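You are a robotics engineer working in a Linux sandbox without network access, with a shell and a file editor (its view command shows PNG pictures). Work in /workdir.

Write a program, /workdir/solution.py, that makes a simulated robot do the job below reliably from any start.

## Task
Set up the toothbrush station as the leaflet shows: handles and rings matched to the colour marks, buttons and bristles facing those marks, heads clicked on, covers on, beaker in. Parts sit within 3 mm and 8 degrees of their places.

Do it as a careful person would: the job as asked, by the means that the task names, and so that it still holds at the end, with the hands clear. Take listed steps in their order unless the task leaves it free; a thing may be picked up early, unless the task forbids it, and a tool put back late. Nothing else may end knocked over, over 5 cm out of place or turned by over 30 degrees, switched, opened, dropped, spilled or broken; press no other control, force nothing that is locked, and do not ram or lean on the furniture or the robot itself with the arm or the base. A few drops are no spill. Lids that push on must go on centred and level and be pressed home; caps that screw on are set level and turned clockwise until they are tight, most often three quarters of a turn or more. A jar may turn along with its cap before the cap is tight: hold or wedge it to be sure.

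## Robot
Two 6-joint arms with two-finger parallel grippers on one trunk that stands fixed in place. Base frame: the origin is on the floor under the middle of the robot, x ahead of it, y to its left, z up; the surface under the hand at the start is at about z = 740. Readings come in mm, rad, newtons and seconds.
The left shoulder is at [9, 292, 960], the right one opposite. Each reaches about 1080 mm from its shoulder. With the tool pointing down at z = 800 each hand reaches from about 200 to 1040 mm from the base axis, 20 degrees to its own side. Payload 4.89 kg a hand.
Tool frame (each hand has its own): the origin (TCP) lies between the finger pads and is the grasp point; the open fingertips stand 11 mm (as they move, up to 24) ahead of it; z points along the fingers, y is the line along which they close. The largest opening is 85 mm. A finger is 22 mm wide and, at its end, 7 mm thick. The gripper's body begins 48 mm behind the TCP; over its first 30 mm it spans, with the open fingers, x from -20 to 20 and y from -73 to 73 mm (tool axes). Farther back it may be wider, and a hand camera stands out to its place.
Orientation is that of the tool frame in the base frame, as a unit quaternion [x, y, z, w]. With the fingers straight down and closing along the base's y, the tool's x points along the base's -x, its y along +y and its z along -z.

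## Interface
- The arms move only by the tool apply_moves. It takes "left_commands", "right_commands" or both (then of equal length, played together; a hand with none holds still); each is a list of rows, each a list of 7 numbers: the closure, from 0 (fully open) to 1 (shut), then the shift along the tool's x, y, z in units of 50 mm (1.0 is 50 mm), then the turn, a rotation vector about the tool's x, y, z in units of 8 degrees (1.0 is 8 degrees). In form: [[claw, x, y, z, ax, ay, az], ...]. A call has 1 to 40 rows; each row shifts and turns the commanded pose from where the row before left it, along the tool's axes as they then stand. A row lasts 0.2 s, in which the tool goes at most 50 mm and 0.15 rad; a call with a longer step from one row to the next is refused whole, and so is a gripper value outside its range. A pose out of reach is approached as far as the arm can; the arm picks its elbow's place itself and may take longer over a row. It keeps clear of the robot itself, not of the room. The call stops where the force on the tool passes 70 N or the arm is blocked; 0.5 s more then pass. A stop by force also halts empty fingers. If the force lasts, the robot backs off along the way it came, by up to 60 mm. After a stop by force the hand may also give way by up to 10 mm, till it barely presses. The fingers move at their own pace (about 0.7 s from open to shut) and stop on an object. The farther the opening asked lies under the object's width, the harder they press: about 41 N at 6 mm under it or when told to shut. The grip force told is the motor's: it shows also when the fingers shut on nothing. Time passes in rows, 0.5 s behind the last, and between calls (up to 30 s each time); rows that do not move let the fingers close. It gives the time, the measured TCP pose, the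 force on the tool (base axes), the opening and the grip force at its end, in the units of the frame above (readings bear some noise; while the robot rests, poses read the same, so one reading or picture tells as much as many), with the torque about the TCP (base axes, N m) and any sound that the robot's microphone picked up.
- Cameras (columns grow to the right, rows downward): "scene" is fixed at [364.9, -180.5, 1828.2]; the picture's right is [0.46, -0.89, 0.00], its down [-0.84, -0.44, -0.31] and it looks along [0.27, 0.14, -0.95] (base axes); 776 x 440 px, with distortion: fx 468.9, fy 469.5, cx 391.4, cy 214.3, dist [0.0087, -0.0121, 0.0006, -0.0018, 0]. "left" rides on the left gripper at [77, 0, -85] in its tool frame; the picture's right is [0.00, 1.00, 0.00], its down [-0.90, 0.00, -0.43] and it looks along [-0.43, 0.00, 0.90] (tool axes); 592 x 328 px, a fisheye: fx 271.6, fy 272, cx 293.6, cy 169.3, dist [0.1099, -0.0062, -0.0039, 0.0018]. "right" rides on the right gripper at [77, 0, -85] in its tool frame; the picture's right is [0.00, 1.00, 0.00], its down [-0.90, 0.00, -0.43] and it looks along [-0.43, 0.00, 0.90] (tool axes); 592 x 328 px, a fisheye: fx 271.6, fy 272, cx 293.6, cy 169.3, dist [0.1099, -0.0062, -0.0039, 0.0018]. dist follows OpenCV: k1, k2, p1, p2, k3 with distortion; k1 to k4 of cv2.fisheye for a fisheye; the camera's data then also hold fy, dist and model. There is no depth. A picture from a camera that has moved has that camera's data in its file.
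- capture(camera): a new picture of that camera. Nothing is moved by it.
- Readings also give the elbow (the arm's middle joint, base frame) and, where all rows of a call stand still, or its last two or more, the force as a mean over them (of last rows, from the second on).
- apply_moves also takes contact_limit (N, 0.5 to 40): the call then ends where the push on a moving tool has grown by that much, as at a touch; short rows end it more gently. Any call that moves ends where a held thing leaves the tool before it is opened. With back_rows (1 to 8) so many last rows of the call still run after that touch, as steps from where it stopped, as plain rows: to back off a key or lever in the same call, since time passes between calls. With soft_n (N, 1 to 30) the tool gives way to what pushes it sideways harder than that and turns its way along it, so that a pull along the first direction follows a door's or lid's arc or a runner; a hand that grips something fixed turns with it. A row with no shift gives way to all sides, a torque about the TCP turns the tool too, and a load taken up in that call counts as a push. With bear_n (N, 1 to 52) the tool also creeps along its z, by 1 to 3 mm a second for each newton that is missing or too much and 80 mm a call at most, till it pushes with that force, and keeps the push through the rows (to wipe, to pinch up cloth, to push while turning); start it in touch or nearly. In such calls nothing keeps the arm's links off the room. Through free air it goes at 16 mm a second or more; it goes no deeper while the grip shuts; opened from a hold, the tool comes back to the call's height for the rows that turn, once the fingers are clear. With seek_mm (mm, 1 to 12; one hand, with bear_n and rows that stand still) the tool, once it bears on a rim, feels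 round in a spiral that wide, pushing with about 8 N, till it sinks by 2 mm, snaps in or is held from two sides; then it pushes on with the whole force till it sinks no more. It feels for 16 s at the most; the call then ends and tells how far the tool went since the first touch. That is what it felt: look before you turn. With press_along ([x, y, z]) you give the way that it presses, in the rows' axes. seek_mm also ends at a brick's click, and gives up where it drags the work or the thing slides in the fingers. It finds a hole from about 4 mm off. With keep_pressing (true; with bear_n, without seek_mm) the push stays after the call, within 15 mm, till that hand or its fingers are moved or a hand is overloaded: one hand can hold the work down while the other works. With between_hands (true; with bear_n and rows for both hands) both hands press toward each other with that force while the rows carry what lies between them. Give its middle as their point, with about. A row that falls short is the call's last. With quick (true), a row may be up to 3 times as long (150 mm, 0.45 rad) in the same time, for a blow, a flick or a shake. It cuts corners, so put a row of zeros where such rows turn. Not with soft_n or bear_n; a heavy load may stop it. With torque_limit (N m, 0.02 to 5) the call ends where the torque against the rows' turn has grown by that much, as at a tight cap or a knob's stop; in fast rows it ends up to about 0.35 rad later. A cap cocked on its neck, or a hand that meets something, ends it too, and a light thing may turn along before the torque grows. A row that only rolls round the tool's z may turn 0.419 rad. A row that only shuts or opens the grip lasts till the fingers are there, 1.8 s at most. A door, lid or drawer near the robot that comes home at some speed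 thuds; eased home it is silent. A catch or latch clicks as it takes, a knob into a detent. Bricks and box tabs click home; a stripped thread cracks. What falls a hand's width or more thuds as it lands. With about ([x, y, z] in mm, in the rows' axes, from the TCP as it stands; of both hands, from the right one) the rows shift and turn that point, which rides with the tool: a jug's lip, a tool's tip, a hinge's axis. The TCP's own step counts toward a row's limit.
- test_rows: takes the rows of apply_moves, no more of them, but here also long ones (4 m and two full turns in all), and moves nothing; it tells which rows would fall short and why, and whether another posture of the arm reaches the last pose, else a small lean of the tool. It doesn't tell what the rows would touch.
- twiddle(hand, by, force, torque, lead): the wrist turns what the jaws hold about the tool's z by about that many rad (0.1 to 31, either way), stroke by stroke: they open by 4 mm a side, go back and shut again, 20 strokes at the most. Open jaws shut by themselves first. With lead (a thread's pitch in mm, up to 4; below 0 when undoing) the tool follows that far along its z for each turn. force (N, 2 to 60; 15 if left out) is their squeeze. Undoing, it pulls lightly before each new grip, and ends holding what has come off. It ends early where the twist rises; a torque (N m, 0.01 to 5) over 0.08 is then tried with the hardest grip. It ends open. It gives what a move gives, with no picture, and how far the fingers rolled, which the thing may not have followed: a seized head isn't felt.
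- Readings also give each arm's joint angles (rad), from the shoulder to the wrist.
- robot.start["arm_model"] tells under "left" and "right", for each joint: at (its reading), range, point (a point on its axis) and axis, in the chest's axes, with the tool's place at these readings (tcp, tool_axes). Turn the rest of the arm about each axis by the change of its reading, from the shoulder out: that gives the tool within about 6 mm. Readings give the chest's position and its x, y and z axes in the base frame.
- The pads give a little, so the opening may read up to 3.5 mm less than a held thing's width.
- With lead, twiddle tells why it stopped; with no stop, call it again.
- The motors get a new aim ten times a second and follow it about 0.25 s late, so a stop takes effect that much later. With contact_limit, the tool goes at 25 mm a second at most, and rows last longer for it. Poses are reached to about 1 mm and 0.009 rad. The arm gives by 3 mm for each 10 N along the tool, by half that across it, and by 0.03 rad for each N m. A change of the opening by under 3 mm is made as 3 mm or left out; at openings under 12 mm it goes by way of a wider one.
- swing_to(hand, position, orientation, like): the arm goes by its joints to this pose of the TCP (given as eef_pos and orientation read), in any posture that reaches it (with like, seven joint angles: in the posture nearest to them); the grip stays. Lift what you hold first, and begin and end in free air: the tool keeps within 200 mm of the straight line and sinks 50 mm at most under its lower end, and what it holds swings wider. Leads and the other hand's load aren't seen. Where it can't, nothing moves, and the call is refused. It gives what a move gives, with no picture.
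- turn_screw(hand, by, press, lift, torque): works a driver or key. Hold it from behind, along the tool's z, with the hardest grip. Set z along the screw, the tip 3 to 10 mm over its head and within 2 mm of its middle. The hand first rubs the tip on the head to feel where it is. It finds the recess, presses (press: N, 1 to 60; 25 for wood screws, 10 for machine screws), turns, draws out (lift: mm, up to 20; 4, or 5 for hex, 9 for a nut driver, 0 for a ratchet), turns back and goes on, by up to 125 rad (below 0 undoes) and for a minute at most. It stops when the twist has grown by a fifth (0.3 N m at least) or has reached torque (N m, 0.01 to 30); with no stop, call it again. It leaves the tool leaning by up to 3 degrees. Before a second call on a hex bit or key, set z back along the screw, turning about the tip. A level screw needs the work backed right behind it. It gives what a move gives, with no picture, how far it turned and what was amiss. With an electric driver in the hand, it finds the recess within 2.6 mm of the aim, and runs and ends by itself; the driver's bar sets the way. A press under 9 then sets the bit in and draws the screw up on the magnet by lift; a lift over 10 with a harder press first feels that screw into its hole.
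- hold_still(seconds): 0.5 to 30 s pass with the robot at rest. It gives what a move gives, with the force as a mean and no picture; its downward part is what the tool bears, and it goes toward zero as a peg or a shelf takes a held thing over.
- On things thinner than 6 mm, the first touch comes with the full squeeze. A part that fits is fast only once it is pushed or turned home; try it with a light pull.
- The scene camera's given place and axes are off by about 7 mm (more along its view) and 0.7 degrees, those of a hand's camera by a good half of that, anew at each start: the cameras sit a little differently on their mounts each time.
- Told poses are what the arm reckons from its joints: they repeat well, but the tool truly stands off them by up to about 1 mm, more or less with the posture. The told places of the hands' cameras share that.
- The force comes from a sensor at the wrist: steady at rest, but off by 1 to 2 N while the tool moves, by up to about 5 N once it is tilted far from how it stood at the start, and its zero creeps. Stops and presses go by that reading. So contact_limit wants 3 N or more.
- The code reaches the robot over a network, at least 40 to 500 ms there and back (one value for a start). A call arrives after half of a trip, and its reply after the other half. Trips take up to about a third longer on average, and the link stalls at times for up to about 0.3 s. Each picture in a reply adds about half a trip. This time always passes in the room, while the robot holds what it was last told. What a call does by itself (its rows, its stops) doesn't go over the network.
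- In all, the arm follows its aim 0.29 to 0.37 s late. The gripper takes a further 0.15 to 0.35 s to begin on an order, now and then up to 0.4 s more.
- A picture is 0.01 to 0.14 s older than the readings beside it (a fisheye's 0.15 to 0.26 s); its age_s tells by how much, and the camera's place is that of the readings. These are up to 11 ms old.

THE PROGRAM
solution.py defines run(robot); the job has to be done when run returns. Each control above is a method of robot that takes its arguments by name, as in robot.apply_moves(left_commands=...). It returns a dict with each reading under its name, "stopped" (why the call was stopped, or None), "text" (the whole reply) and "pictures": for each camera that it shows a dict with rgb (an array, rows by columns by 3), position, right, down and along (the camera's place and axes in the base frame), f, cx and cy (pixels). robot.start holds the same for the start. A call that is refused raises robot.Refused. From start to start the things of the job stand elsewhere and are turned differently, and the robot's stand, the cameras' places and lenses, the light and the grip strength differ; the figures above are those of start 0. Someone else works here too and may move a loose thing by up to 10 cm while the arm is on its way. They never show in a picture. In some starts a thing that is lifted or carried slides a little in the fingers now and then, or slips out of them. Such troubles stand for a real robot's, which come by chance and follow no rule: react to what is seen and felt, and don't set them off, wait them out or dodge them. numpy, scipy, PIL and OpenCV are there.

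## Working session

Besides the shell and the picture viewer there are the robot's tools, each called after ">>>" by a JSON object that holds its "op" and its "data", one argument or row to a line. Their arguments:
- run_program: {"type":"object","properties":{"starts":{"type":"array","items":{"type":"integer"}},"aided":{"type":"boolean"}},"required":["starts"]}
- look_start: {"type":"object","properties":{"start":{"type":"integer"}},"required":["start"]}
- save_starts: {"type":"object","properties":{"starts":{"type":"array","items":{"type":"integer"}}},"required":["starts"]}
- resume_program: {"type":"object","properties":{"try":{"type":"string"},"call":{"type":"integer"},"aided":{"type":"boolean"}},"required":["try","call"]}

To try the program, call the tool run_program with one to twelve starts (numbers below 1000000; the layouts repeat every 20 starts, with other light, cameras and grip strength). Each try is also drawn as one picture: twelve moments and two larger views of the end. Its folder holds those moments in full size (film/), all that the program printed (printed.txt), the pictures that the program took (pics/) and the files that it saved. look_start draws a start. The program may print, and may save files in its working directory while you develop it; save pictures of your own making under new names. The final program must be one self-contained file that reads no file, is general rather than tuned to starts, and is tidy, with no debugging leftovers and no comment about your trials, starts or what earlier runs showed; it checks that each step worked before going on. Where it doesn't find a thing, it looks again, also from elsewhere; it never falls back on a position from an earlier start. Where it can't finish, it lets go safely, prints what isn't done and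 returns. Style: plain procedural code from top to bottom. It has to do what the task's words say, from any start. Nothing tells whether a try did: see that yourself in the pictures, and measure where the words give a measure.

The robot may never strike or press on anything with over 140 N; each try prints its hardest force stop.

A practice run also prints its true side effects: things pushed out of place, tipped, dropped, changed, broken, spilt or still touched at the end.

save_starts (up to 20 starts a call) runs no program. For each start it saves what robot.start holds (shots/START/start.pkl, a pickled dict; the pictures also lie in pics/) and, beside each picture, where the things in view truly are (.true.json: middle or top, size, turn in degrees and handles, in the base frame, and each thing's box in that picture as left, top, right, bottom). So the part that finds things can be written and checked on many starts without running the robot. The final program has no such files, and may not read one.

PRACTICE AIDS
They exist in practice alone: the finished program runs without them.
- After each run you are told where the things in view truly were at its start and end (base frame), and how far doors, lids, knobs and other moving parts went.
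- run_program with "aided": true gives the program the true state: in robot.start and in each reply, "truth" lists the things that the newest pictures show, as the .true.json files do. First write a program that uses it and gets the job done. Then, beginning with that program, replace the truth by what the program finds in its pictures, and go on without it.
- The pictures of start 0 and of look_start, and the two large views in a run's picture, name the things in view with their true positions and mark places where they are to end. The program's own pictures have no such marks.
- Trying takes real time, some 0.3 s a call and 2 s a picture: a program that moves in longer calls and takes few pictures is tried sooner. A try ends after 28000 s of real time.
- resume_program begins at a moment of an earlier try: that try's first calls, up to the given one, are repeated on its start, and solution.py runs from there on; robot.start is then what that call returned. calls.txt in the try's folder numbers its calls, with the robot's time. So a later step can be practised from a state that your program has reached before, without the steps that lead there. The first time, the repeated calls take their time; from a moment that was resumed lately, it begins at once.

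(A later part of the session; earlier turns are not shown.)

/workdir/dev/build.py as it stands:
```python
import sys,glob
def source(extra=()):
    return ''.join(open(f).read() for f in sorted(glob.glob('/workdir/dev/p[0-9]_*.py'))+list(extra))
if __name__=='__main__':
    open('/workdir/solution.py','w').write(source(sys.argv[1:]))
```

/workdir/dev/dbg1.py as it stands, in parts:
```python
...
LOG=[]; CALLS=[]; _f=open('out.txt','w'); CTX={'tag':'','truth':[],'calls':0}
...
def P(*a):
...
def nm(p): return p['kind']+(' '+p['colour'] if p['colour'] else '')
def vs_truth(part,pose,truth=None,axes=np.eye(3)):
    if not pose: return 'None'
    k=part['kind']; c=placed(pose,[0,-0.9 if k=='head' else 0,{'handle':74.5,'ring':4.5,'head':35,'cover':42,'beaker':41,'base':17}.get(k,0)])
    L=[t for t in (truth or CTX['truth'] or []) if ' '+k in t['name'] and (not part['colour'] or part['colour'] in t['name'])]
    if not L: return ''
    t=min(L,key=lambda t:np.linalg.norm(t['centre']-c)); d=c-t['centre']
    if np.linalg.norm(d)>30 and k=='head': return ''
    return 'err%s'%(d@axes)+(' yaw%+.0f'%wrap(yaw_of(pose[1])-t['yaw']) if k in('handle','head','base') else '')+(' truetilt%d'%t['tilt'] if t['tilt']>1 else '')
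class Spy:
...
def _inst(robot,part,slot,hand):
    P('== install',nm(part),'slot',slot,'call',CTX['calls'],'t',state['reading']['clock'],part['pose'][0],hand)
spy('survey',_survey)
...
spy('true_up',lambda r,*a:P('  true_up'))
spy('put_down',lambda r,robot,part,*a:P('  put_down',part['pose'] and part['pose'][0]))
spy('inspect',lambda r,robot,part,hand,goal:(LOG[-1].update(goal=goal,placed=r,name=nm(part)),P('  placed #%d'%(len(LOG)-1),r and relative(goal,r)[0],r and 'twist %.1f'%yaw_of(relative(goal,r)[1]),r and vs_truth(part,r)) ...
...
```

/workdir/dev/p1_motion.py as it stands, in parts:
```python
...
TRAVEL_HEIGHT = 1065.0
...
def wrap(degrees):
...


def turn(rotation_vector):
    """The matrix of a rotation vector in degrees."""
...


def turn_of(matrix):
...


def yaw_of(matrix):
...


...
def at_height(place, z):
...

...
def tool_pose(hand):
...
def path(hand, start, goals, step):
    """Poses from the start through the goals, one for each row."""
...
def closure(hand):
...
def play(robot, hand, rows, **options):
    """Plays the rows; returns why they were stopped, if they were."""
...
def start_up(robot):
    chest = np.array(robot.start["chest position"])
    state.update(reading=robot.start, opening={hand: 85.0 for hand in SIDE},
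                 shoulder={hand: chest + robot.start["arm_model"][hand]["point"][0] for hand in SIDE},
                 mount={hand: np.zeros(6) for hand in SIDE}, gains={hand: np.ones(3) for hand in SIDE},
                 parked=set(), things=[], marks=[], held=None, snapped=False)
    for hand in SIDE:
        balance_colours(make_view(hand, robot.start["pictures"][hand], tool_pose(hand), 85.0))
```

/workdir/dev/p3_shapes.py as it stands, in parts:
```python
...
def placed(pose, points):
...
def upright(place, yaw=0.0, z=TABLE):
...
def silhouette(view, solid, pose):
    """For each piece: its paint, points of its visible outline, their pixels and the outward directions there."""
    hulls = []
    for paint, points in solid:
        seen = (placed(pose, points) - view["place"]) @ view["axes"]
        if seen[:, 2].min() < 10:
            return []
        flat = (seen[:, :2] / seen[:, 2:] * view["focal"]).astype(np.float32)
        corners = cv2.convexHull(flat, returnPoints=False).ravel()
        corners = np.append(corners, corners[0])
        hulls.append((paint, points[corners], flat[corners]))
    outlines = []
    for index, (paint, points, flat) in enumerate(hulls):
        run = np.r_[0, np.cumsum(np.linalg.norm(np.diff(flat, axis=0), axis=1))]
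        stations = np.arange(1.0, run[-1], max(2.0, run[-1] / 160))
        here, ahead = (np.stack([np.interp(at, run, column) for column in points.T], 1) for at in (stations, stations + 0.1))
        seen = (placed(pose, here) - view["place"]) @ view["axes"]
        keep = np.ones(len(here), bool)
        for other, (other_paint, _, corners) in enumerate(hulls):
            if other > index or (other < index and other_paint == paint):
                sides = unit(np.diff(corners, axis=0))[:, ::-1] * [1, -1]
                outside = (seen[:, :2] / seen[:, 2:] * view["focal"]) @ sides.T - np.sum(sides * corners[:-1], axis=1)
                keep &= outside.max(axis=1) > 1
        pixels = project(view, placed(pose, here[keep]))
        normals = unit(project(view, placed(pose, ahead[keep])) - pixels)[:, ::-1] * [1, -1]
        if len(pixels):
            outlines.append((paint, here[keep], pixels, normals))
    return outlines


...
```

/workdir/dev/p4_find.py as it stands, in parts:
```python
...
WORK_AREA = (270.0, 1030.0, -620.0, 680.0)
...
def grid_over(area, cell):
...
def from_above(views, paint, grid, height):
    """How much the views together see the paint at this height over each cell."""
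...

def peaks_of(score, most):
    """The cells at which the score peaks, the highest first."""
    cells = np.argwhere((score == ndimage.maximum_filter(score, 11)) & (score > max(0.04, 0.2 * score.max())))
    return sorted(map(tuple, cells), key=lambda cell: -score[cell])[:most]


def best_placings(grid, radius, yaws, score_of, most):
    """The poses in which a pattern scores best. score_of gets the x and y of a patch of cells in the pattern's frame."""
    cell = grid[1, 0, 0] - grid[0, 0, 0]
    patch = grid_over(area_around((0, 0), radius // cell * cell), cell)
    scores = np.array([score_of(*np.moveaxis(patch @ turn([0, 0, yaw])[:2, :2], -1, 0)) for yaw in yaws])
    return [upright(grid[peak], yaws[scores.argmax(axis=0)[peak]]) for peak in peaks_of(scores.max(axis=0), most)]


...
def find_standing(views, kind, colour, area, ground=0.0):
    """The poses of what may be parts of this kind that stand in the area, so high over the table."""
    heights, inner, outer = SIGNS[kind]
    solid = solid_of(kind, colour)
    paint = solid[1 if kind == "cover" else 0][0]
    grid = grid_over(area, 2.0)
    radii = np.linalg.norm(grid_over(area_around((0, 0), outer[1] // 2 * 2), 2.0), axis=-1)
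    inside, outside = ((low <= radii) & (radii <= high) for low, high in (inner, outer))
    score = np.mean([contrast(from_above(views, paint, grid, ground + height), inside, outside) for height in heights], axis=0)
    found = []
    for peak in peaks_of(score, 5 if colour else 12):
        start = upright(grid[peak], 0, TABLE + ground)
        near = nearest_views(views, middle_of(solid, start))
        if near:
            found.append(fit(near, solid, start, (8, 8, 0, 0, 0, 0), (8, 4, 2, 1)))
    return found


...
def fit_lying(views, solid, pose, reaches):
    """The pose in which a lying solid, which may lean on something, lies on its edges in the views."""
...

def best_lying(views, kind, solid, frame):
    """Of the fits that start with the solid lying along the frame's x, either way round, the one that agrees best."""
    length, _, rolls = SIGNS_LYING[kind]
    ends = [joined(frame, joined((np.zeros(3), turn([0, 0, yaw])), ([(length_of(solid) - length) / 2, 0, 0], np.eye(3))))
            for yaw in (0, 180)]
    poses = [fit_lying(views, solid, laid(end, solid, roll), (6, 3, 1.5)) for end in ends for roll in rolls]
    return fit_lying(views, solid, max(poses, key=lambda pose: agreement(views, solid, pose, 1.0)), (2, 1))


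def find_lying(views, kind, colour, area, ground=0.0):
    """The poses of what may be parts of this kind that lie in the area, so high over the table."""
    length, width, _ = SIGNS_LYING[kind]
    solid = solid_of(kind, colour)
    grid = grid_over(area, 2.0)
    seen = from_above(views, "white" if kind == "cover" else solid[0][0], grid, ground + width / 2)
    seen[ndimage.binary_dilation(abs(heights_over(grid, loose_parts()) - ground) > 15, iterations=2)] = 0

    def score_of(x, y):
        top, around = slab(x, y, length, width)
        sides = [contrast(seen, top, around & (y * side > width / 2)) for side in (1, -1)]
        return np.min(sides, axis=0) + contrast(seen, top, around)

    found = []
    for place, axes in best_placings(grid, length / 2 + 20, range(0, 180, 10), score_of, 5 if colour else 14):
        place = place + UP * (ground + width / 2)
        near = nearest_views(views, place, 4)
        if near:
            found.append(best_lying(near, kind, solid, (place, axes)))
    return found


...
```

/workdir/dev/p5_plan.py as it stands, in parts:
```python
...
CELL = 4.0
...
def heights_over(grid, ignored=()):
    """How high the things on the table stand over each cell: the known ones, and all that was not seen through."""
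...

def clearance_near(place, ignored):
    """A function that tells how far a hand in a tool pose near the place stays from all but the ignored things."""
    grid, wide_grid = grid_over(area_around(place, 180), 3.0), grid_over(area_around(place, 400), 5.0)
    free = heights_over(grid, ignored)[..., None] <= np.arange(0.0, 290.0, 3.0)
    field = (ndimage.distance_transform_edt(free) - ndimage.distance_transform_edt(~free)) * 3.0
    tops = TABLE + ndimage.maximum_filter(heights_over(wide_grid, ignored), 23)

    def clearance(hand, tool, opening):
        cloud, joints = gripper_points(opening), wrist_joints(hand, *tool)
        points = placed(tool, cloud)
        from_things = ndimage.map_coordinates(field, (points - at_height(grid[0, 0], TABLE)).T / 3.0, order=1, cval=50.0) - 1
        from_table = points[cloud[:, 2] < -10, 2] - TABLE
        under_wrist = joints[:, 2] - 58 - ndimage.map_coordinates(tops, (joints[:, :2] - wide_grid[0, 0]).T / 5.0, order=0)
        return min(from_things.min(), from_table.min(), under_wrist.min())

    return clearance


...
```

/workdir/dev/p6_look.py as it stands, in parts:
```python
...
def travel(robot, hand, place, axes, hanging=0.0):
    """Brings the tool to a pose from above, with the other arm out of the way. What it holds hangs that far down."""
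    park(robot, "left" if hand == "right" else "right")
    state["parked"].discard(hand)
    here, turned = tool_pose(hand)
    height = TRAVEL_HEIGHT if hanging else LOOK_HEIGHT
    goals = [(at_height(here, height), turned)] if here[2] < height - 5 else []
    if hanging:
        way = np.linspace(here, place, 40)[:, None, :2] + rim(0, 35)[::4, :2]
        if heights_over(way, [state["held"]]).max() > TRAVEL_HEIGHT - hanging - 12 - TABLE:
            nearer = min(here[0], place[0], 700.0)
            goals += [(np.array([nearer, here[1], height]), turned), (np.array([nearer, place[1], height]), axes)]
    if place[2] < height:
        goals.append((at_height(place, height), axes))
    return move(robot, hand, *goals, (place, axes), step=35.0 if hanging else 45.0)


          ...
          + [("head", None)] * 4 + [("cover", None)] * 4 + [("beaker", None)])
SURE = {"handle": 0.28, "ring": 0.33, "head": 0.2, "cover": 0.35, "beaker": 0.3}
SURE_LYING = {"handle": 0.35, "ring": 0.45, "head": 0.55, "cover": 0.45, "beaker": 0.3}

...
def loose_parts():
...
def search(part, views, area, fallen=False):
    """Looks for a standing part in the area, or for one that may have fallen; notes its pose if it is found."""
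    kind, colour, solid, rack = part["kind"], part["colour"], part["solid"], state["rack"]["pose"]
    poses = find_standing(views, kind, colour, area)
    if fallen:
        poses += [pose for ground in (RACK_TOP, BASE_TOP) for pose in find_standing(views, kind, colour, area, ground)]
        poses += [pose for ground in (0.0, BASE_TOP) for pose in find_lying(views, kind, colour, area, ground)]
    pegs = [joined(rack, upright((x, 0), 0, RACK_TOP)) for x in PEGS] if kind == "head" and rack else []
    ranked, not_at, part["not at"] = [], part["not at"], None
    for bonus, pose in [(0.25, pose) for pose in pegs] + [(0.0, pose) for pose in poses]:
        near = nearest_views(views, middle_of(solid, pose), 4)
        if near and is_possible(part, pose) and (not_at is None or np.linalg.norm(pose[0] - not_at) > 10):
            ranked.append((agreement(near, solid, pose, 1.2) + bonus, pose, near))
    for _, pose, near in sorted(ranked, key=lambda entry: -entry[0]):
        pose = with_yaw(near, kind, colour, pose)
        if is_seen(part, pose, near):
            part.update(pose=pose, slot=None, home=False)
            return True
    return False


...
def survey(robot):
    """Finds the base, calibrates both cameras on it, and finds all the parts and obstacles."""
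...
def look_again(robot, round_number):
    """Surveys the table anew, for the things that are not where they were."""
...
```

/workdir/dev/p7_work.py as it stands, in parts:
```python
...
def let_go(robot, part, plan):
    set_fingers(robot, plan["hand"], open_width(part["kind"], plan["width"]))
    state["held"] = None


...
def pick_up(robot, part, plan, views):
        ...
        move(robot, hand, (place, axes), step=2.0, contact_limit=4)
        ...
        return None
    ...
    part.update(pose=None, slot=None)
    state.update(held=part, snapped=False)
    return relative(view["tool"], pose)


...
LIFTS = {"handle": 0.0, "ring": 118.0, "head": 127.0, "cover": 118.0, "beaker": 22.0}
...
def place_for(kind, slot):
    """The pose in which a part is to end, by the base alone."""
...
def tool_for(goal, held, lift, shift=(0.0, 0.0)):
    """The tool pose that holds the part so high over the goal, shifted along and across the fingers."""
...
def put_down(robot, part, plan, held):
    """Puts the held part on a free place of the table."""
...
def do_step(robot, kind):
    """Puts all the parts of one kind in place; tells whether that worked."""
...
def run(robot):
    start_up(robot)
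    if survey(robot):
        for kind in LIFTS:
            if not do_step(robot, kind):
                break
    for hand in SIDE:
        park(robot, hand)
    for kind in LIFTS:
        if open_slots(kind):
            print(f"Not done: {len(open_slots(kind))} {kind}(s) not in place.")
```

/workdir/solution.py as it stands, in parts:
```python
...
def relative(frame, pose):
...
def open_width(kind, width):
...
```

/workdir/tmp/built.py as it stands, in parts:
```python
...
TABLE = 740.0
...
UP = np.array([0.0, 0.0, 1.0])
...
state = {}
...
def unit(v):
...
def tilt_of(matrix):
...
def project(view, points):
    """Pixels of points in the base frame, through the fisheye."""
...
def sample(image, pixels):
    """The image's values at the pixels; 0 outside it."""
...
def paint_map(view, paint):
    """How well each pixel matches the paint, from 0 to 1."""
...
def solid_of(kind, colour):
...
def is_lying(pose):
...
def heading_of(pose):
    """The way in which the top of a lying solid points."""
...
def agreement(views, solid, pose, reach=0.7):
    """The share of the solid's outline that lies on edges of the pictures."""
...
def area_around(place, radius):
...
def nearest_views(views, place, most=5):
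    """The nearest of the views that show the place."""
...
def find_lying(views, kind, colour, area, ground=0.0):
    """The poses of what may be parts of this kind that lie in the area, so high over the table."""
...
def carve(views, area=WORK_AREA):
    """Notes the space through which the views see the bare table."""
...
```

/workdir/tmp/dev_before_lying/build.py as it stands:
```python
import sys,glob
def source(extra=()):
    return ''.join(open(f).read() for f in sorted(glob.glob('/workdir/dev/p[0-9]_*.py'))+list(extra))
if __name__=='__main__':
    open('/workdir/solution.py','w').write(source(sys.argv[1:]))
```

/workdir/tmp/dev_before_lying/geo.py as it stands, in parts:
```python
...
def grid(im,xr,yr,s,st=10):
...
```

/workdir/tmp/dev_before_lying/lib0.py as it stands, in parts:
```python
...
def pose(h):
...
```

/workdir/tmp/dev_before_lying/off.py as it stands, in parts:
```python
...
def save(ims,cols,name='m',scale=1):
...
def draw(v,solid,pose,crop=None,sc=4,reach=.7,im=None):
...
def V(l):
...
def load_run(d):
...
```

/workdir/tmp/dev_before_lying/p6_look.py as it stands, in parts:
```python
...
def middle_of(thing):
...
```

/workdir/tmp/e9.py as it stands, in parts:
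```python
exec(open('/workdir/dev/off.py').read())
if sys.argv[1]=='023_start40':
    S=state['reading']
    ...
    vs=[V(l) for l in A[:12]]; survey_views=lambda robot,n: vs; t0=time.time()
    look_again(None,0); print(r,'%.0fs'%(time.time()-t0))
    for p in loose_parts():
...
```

View /workdir/tmp/m.png

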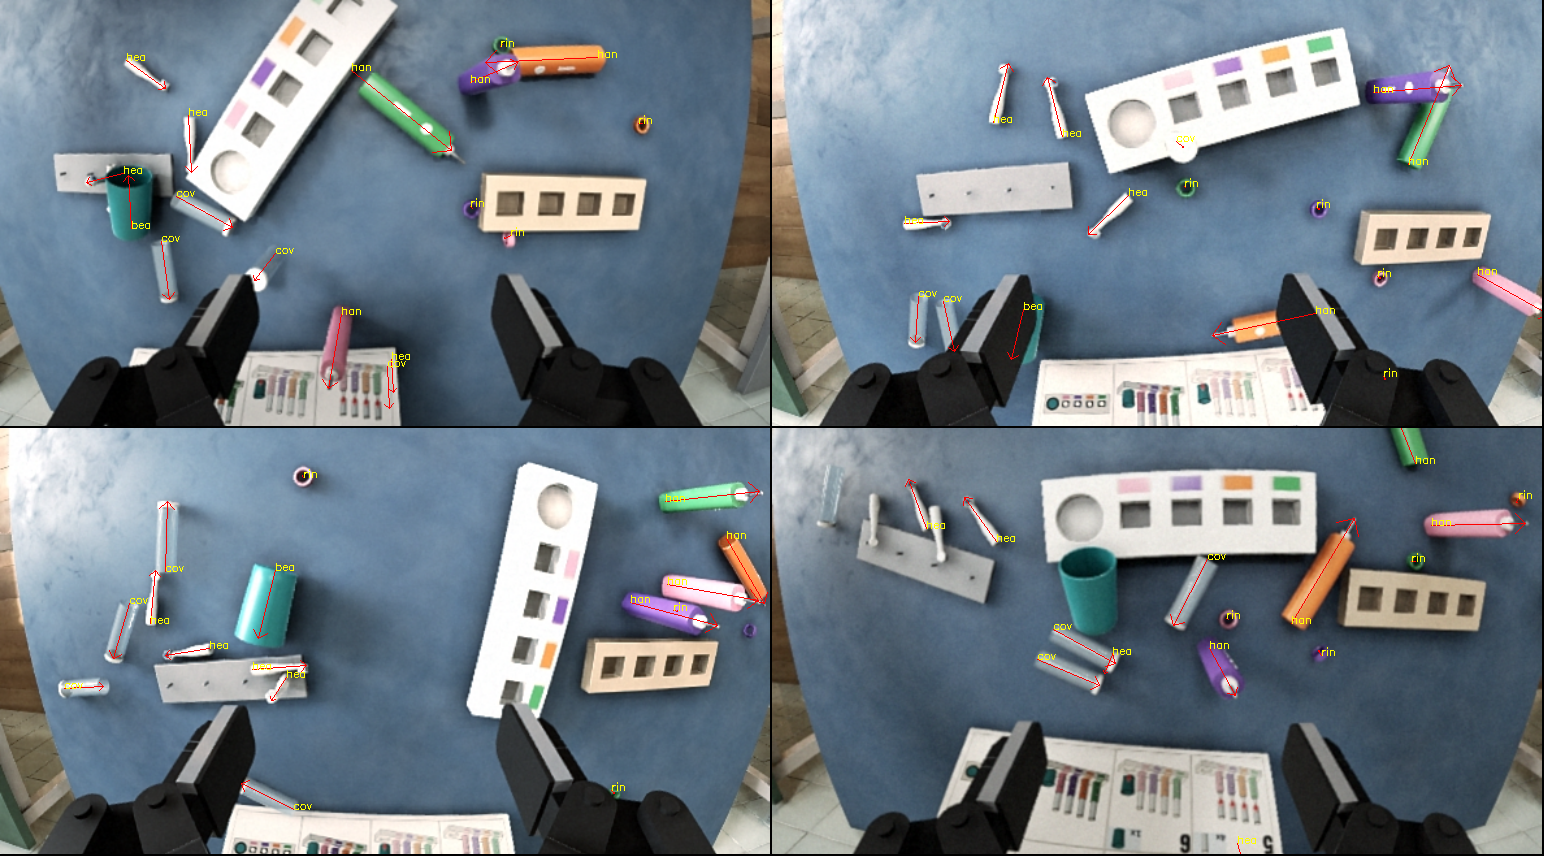

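```bash
cd /workdir && python3 - <<'E'
def sub(f,a,b):
    s=open(f).read(); assert s.count(a)==1,(f,a,s.count(a)); open(f,'w').write(s.replace(a,b))
sub('dev/p4_find.py','''    seen = from_above(views, "white" if kind == "cover" else solid[0][0], grid, ground + width / 2)
    seen[ndimage.binary_dilation(abs(heights_over(grid, loose_parts()) - ground) > 15, iterations=2)] = 0
''','''    paint = solid[1 if kind == "cover" else 0][0]
    seen = from_above(views, paint, grid, ground + width / 2)
    if paint == "white":
        seen *= abs(bulk_over(grid) - ground) < 15
''')
sub('dev/p5_plan.py','''def clearance_near''','''def bulk_over(places):
    """How high the bulky things, such as the base and the leaflet, stand over these places."""
    heights = ndimage.grey_opening(heights_over(grid_over(WORK_AREA, CELL), loose_parts()), 11)
    cells = np.moveaxis((places[..., :2] - WORK_AREA[::2]) / CELL, -1, 0)
    return ndimage.map_coordinates(ndimage.grey_dilation(heights, 3), cells, order=0, mode="nearest")


def clearance_near''')
sub('dev/p6_look.py','''    pegs = [joined''','''        if poses and kind in ("head", "cover"):
            middles = np.array([middle_of(solid, pose) for pose in poses])
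            poses = list(itertools.compress(poses, TABLE + bulk_over(middles) < middles[:, 2] + 2))
    pegs = [joined''')
sub('dev/p6_look.py','''"head": 0.2, "cover": 0.35''','''"head": 0.3, "cover": 0.35''')
s=open('tmp/e9.py').read()
s=s.replace("if sys.argv[1]=='023_start40':","if 0:").replace("    look_again(None,0);","""    state['things']=[t for t in state['things'] if t['kind']!='ring']
    look_again(None,0);""")
open('tmp/e9.py','w').write(s)
E
export OMP_NUM_THREADS=1 OPENBLAS_NUM_THREADS=1; (python3 tmp/e9.py 023_start40 023_start41 > tmp/o0 2>&1 &  python3 tmp/e9.py 023_start43 023_start44 > tmp/o1 2>&1; wait); cat tmp/o0 tmp/o1 | grep -v "tilt 0 ag 0.[456]" | cut -c1-64
```

```text
023_start40 157s
   handle green [586.  27. 753.] tilt 90 ag 0.61 err 1 t90 left 
   handle orange [506. 179. 756.] tilt 90 ag 0.65 err 1 t90 left
   head None [ 513. -311.  748.] tilt 90 ag 0.80 err 110 t90 rig
   head None [ 606. -254.  748.] tilt 89 ag 0.74 err 1 t90 right
   head None MISSING
   cover None [ 777. -317.  750.] tilt 85 ag 0.52 err 4 t90 righ
   cover None [ 691. -241.  754.] tilt 88 ag 0.51 err 1 t90 righ
   cover None MISSING
   beaker None [ 674. -337.  774.] tilt 75 ag 0.68 err 0 t75 rig
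023_start41 138s
   handle orange [590. 542. 759.] tilt 90 ag 0.58 err 999 t0 lef
   head None [ 634. -308.  749.] tilt 89 ag 0.81 err 999 t0 left
   head None [ 707. -268.  747.] tilt 87 ag 0.78 err 999 t0 righ
   head None [ 726. -141.  755.] tilt 89 ag 0.74 err 999 t0 righ
   cover None [ 560. -275.  755.] tilt 88 ag 0.63 err 999 t0 lef
   cover None [ 676. -363.  754.] tilt 90 ag 0.61 err 999 t0 rig
   cover None [ 924. -182.  754.] tilt 89 ag 0.61 err 999 t0 rig
   cover None [ 758. -457.  754.] tilt 89 ag 0.58 err 999 t0 rig
   beaker None [ 647. -145.  768.] tilt 86 ag 0.54 err 999 t0 ri
023_start43 152s
   handle green [562. 346. 755.] tilt 90 ag 0.67 err 3 t90 right
   handle orange [854. 136. 755.] tilt 89 ag 0.74 err 3 t90 left
   head None [ 710. -321.  748.] tilt 86 ag 0.82 err 200 t90 rig
   head None [ 552. -198.  747.] tilt 89 ag 0.79 err 0 t90 left 
   head None [ 572. -131.  747.] tilt 89 ag 0.79 err 0 t90 left 
   head None [702. -72. 748.] tilt 89 ag 0.75 err 142 t90 right 
   cover None [ 868. -315.  753.] tilt 90 ag 0.55 err 1 t90 righ
   cover None [ 860. -369.  755.] tilt 90 ag 0.55 err 2 t90 righ
   cover None MISSING
   beaker None [ 863. -201.  770.] tilt 84 ag 0.33 err 17 t87 ri
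023_start44 144s
   handle green [386. 272. 755.] tilt 90 ag 0.65 err 2 t90 left 
   handle orange [600. 179. 754.] tilt 90 ag 0.69 err 2 t90 left
   head None [ 542. -234.  748.] tilt 86 ag 0.79 err 1 t93 right
   head None [ 515. -323.  748.] tilt 87 ag 0.73 err 52 t81 righ
   head None MISSING
   head None MISSING
   cover None [631.  17. 755.] tilt 89 ag 0.65 err 2 t90 left y0
   cover None [ 698. -109.  753.] tilt 87 ag 0.50 err 1 t90 righ
   cover None [ 731. -130.  753.] tilt 88 ag 0.48 err 2 t90 righ
   cover None MISSING
   beaker None MISSING
```

```bash
cd /workdir && cat > tmp/f1.py <<'E'
exec(open('/workdir/dev/off.py').read())
ims=[]
for r,k,c in (('023_start44','head',(555,-291)),('023_start44','cover',(485,-472)),('023_start43','cover',(336,-68)),('023_start43','beaker',(847,-195)),('023_start41','cover',(758,-457))):
    L=load_run(r); A=L[-24:]; vs=[V(l) for l in A[:12]]; state['things']=[]; state.pop('clear',None); carve([V(l) for l in L[:22]]+vs)
    S=solid_of(k,None); print(r,k,'bulk',bulk_over(np.array([c],float)))
    F=find_lying(vs,k,None,area_around(c,90))
    F.sort(key=lambda p:np.linalg.norm(middle_of(S,p)[:2]-c))
    for p in F[:2]:
        near=nearest_views(vs,middle_of(S,p),4); print('   ',middle_of(S,p),'tilt %.0f head %.0f'%(tilt_of(p[1]),heading_of(p)),np.array([agreement([v],S,p,1.2) for v in near]),'%.2f'%agreement(near,S,p,1.2))
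    p=F[0]; near=nearest_views(vs,middle_of(S,p),4)
    ims+=[draw(v,S,p,45,3.3,1.2) for v in near[:2]]
save(ims,5)
E
python3 tmp/f1.py
```

```text
023_start44 head bulk [0.]
    [ 531.65 -312.26  748.63] tilt 89 head 37 [0.32 0.28 0.35 0.32] 0.36
    [ 514.49 -322.97  747.57] tilt 87 head -157 [0.71 0.69 0.63 0.54] 0.73
023_start44 cover bulk [0.]
    [ 484.88 -472.4   753.19] tilt 88 head -17 [0.53 0.51 0.51 0.42] 0.52
    [ 502.61 -398.32  753.46] tilt 90 head 24 [0.22 0.23 0.24 0.23] 0.25
023_start43 cover bulk [0.]
    [335.5  -68.04 753.9 ] tilt 89 head 96 [0.32 0.38 0.48 0.47] 0.44
    [241.84 -47.07 754.96] tilt 89 head 149 [0.23 0.13] 0.18
023_start43 beaker bulk [0.]
    [ 854.67 -197.5   769.38] tilt 88 head -18 [0.37 0.46 0.29 0.38] 0.40
023_start41 cover bulk [0.]
    [ 758.25 -457.14  753.58] tilt 89 head 94 [0.57 0.5  0.53 0.54] 0.58
    [ 676.39 -363.24  753.97] tilt 90 head -31 [0.67 0.6  0.47 0.56] 0.62
```

View /workdir/tmp/m.png

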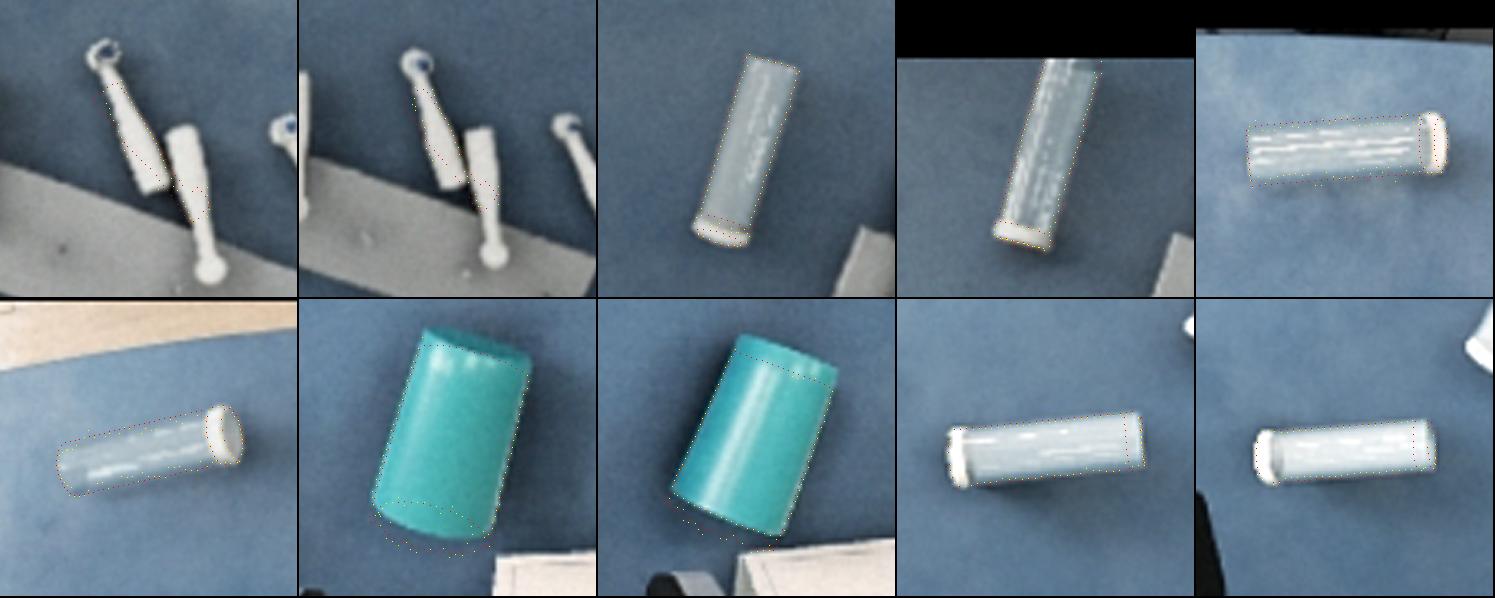

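```bash
cd /workdir && python3 - <<'E'
def sub(f,a,b):
    s=open(f).read(); assert s.count(a)==1,(f,a,s.count(a)); open(f,'w').write(s.replace(a,b))
sub('dev/p3_shapes.py','''            return []
        flat =''','''            return []
        if np.ptp(points[:, 2]) == 0 and (view["place"] - placed(pose, points[0])) @ pose[1][:, 2] < 0:
            continue
        flat =''')
sub('dev/p4_find.py','''def peaks_of(score, most):
    """The cells at which the score peaks, the highest first."""
    cells = np.argwhere((score == ndimage.maximum_filter(score, 11)) &''','''def peaks_of(score, most, size=11):
    """The cells at which the score peaks, the highest first."""
    cells = np.argwhere((score == ndimage.maximum_filter(score, size)) &''')
sub('dev/p4_find.py','''    return [upright(grid[peak], yaws[scores.argmax(axis=0)[peak]]) for peak in peaks_of(scores.max(axis=0), most)]''',
'''    peaks = peaks_of(scores.max(axis=0), most, len(patch) // 2)
    return [upright(grid[peak], yaws[scores.argmax(axis=0)[peak]]) for peak in peaks]''')
sub('dev/p4_find.py','''def best_lying(''','''def cap_seen(views, pose):
    """How white the views show the whole width of a lying cover's cap."""
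    across = placed(pose, UP * 82) + np.outer(range(-9, 10, 3), unit(np.cross(UP, pose[1][:, 2])))
    return np.mean([sample(paint_map(view, "white"), project(view, across)).min() for view in views])


def best_lying(''')
sub('dev/p4_find.py','''    return fit_lying(views, solid, max(poses, key=lambda pose: agreement(views, solid, pose, 1.0)), (2, 1))
''','''    best = max(poses, key=lambda pose: agreement(views, solid, pose, 1.0) + (cap_seen(views, pose) if kind == "cover" else 0))
    return fit_lying(views, solid, best, (2, 1))
''')
sub('dev/p4_find.py','''(6, 3, 1.5)) for end''','''(9, 6, 3, 1.5)) for end''')
sub('dev/p6_look.py','''"head": 0.55, "cover": 0.45''','''"head": 0.5, "cover": 0.4''')
E
python3 tmp/f1.py
```

```text
023_start44 head bulk [0.]
    [ 531.76 -311.96  749.03] tilt 88 head 37 [0.32 0.28 0.3  0.32] 0.35
    [ 541.71 -233.83  747.83] tilt 86 head -144 [0.72 0.69 0.66 0.65] 0.78
023_start44 cover bulk [0.]
    [ 484.71 -472.35  753.08] tilt 89 head -17 [0.55 0.52 0.52 0.39] 0.53
    [ 567.85 -417.88  746.32] tilt 84 head 164 [0.32 0.31 0.35 0.26] 0.33
023_start43 cover bulk [0.]
    [335.31 -67.81 754.31] tilt 89 head 96 [0.31 0.38 0.5  0.46] 0.44
    [241.89 -46.95 755.09] tilt 89 head 149 [0.22 0.14] 0.18
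023_start43 beaker bulk [0.]
    [ 846.97 -195.    769.17] tilt 87 head -18 [0.65 0.66 0.55 0.58] 0.67
023_start41 cover bulk [0.]
    [ 758.4  -457.68  753.5 ] tilt 90 head -86 [0.57 0.5  0.59 0.51] 0.59
    [ 676.43 -363.33  754.14] tilt 89 head -31 [0.67 0.62 0.47 0.58] 0.63
```

View /workdir/tmp/m.png

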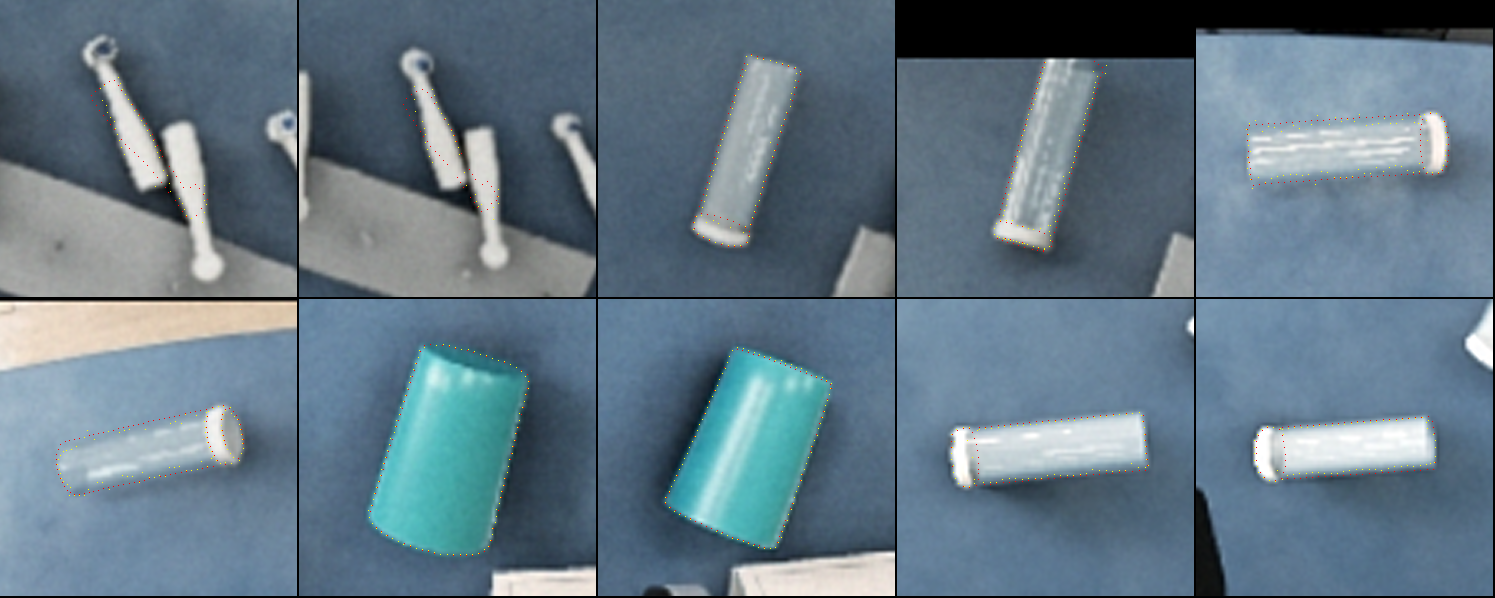

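```bash
cd /workdir && python3 - <<'E'
def sub(f,a,b):
    s=open(f).read(); assert s.count(a)==1,(f,a,s.count(a)); open(f,'w').write(s.replace(a,b))
sub('dev/p6_look.py','heights_over(way, [state["held"]])','heights_over(way)')
sub('dev/p7_work.py','''    state.update(held=part, snapped=False)
    return relative(view["tool"], pose)
''','''    held = relative(view["tool"], pose)
    state.update(holding=(part, plan, held), snapped=False)
    return held
''')
sub('dev/p7_work.py','state["held"] = None','state["holding"] = None')
sub('dev/p1_motion.py','held=None','holding=None')
sub('dev/p7_work.py','''    if survey(robot):
        for kind in LIFTS:
            if not do_step(robot, kind):
                break
    for hand''','''    try:
        if survey(robot):
            for kind in LIFTS:
                if not do_step(robot, kind):
                    break
    except robot.Refused as refusal:
        print(f"The robot refused a move: {refusal}")
    if state["holding"]:
        put_down(robot, *state["holding"])
    for hand''')
s=open('dev/dbg1.py').read()
s=s.replace("""c=placed(pose,[0,-0.9""","""c=placed(pose,[0,-0.9""").replace("""+(' yaw%+.0f'%wrap(yaw_of(pose[1])-t['yaw']) if k in('handle','head','base') else '')""","""+(' yaw%+.0f'%wrap(yaw_of(pose[1])-t['yaw']) if k in('handle','head','base') and t['tilt']<30 else '')""")
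s=s.replace("""part['pose'][0],hand)""","""part['pose'][0],hand,'LYING' if is_lying(part['pose']) else '')""")
s=s.replace("""P('  put_down',part['pose'] and part['pose'][0]))""","""P('  put_down #%d'%(len(LOG)-1),part['pose'] and part['pose'][0],part['pose'] and is_lying(part['pose']),'tooltilt %.0f'%tilt_of(tool_pose(a[0]['hand'])[1])))""")
open('dev/dbg1.py','w').write(s)
open('dev/t_slip.py','w').write('''

DROPS={'handle':1,'ring':1,'head':2,'cover':1,'beaker':1}
_bring=bring_over
def bring_over(robot,part,plan,slot,held):
    kind=part['kind']; hand=plan['hand']
    rng=CTX.setdefault('rng',np.random.default_rng(int(abs(robot.start['left_eef_pos'][0]*10))))
    if not DROPS[kind] or part.get('dropped'): return _bring(robot,part,plan,slot,held)
    DROPS[kind]-=1; part['dropped']=True
    here=tool_pose(hand); there=tool_for(place_for(kind,slot),held,0)
    poses=path(hand,here,[(here[0]+UP*30,here[1])],8.0)+path(hand,(here[0]+UP*30,here[1]),[(at_height(here[0],TRAVEL_HEIGHT),here[1]),(at_height(there[0],TRAVEL_HEIGHT),there[1])],35.0)
    n=int(rng.integers(6,min(len(poses),17)))
    place,axes=here; rows=[]
    for i,(p,a) in enumerate(poses[:n+3]):
        sw=turn_of(axes.T@a); sw*=min(1,8.4/(np.linalg.norm(sw)+1e-9))
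        rows.append([closure(hand) if i<n-2 else 1-open_width(kind,plan['width'])/85,*(axes.T@(p-place)/50).tolist(),*(sw/8).tolist()]); place,axes=p,axes@turn(sw)
    state['opening'][hand]=open_width(kind,plan['width']); play(robot,hand,rows)
    P('DROP',nm(part),'from',here[0],'at',poses[n][0])
    return None,held
''')
E
python3 dev/build.py dev/dbg1.py dev/t_slip.py && python3 -c "import solution" && rm -f out.txt; grep -n 'state\["held"\]' solution.py
```

```text
(no output)
```

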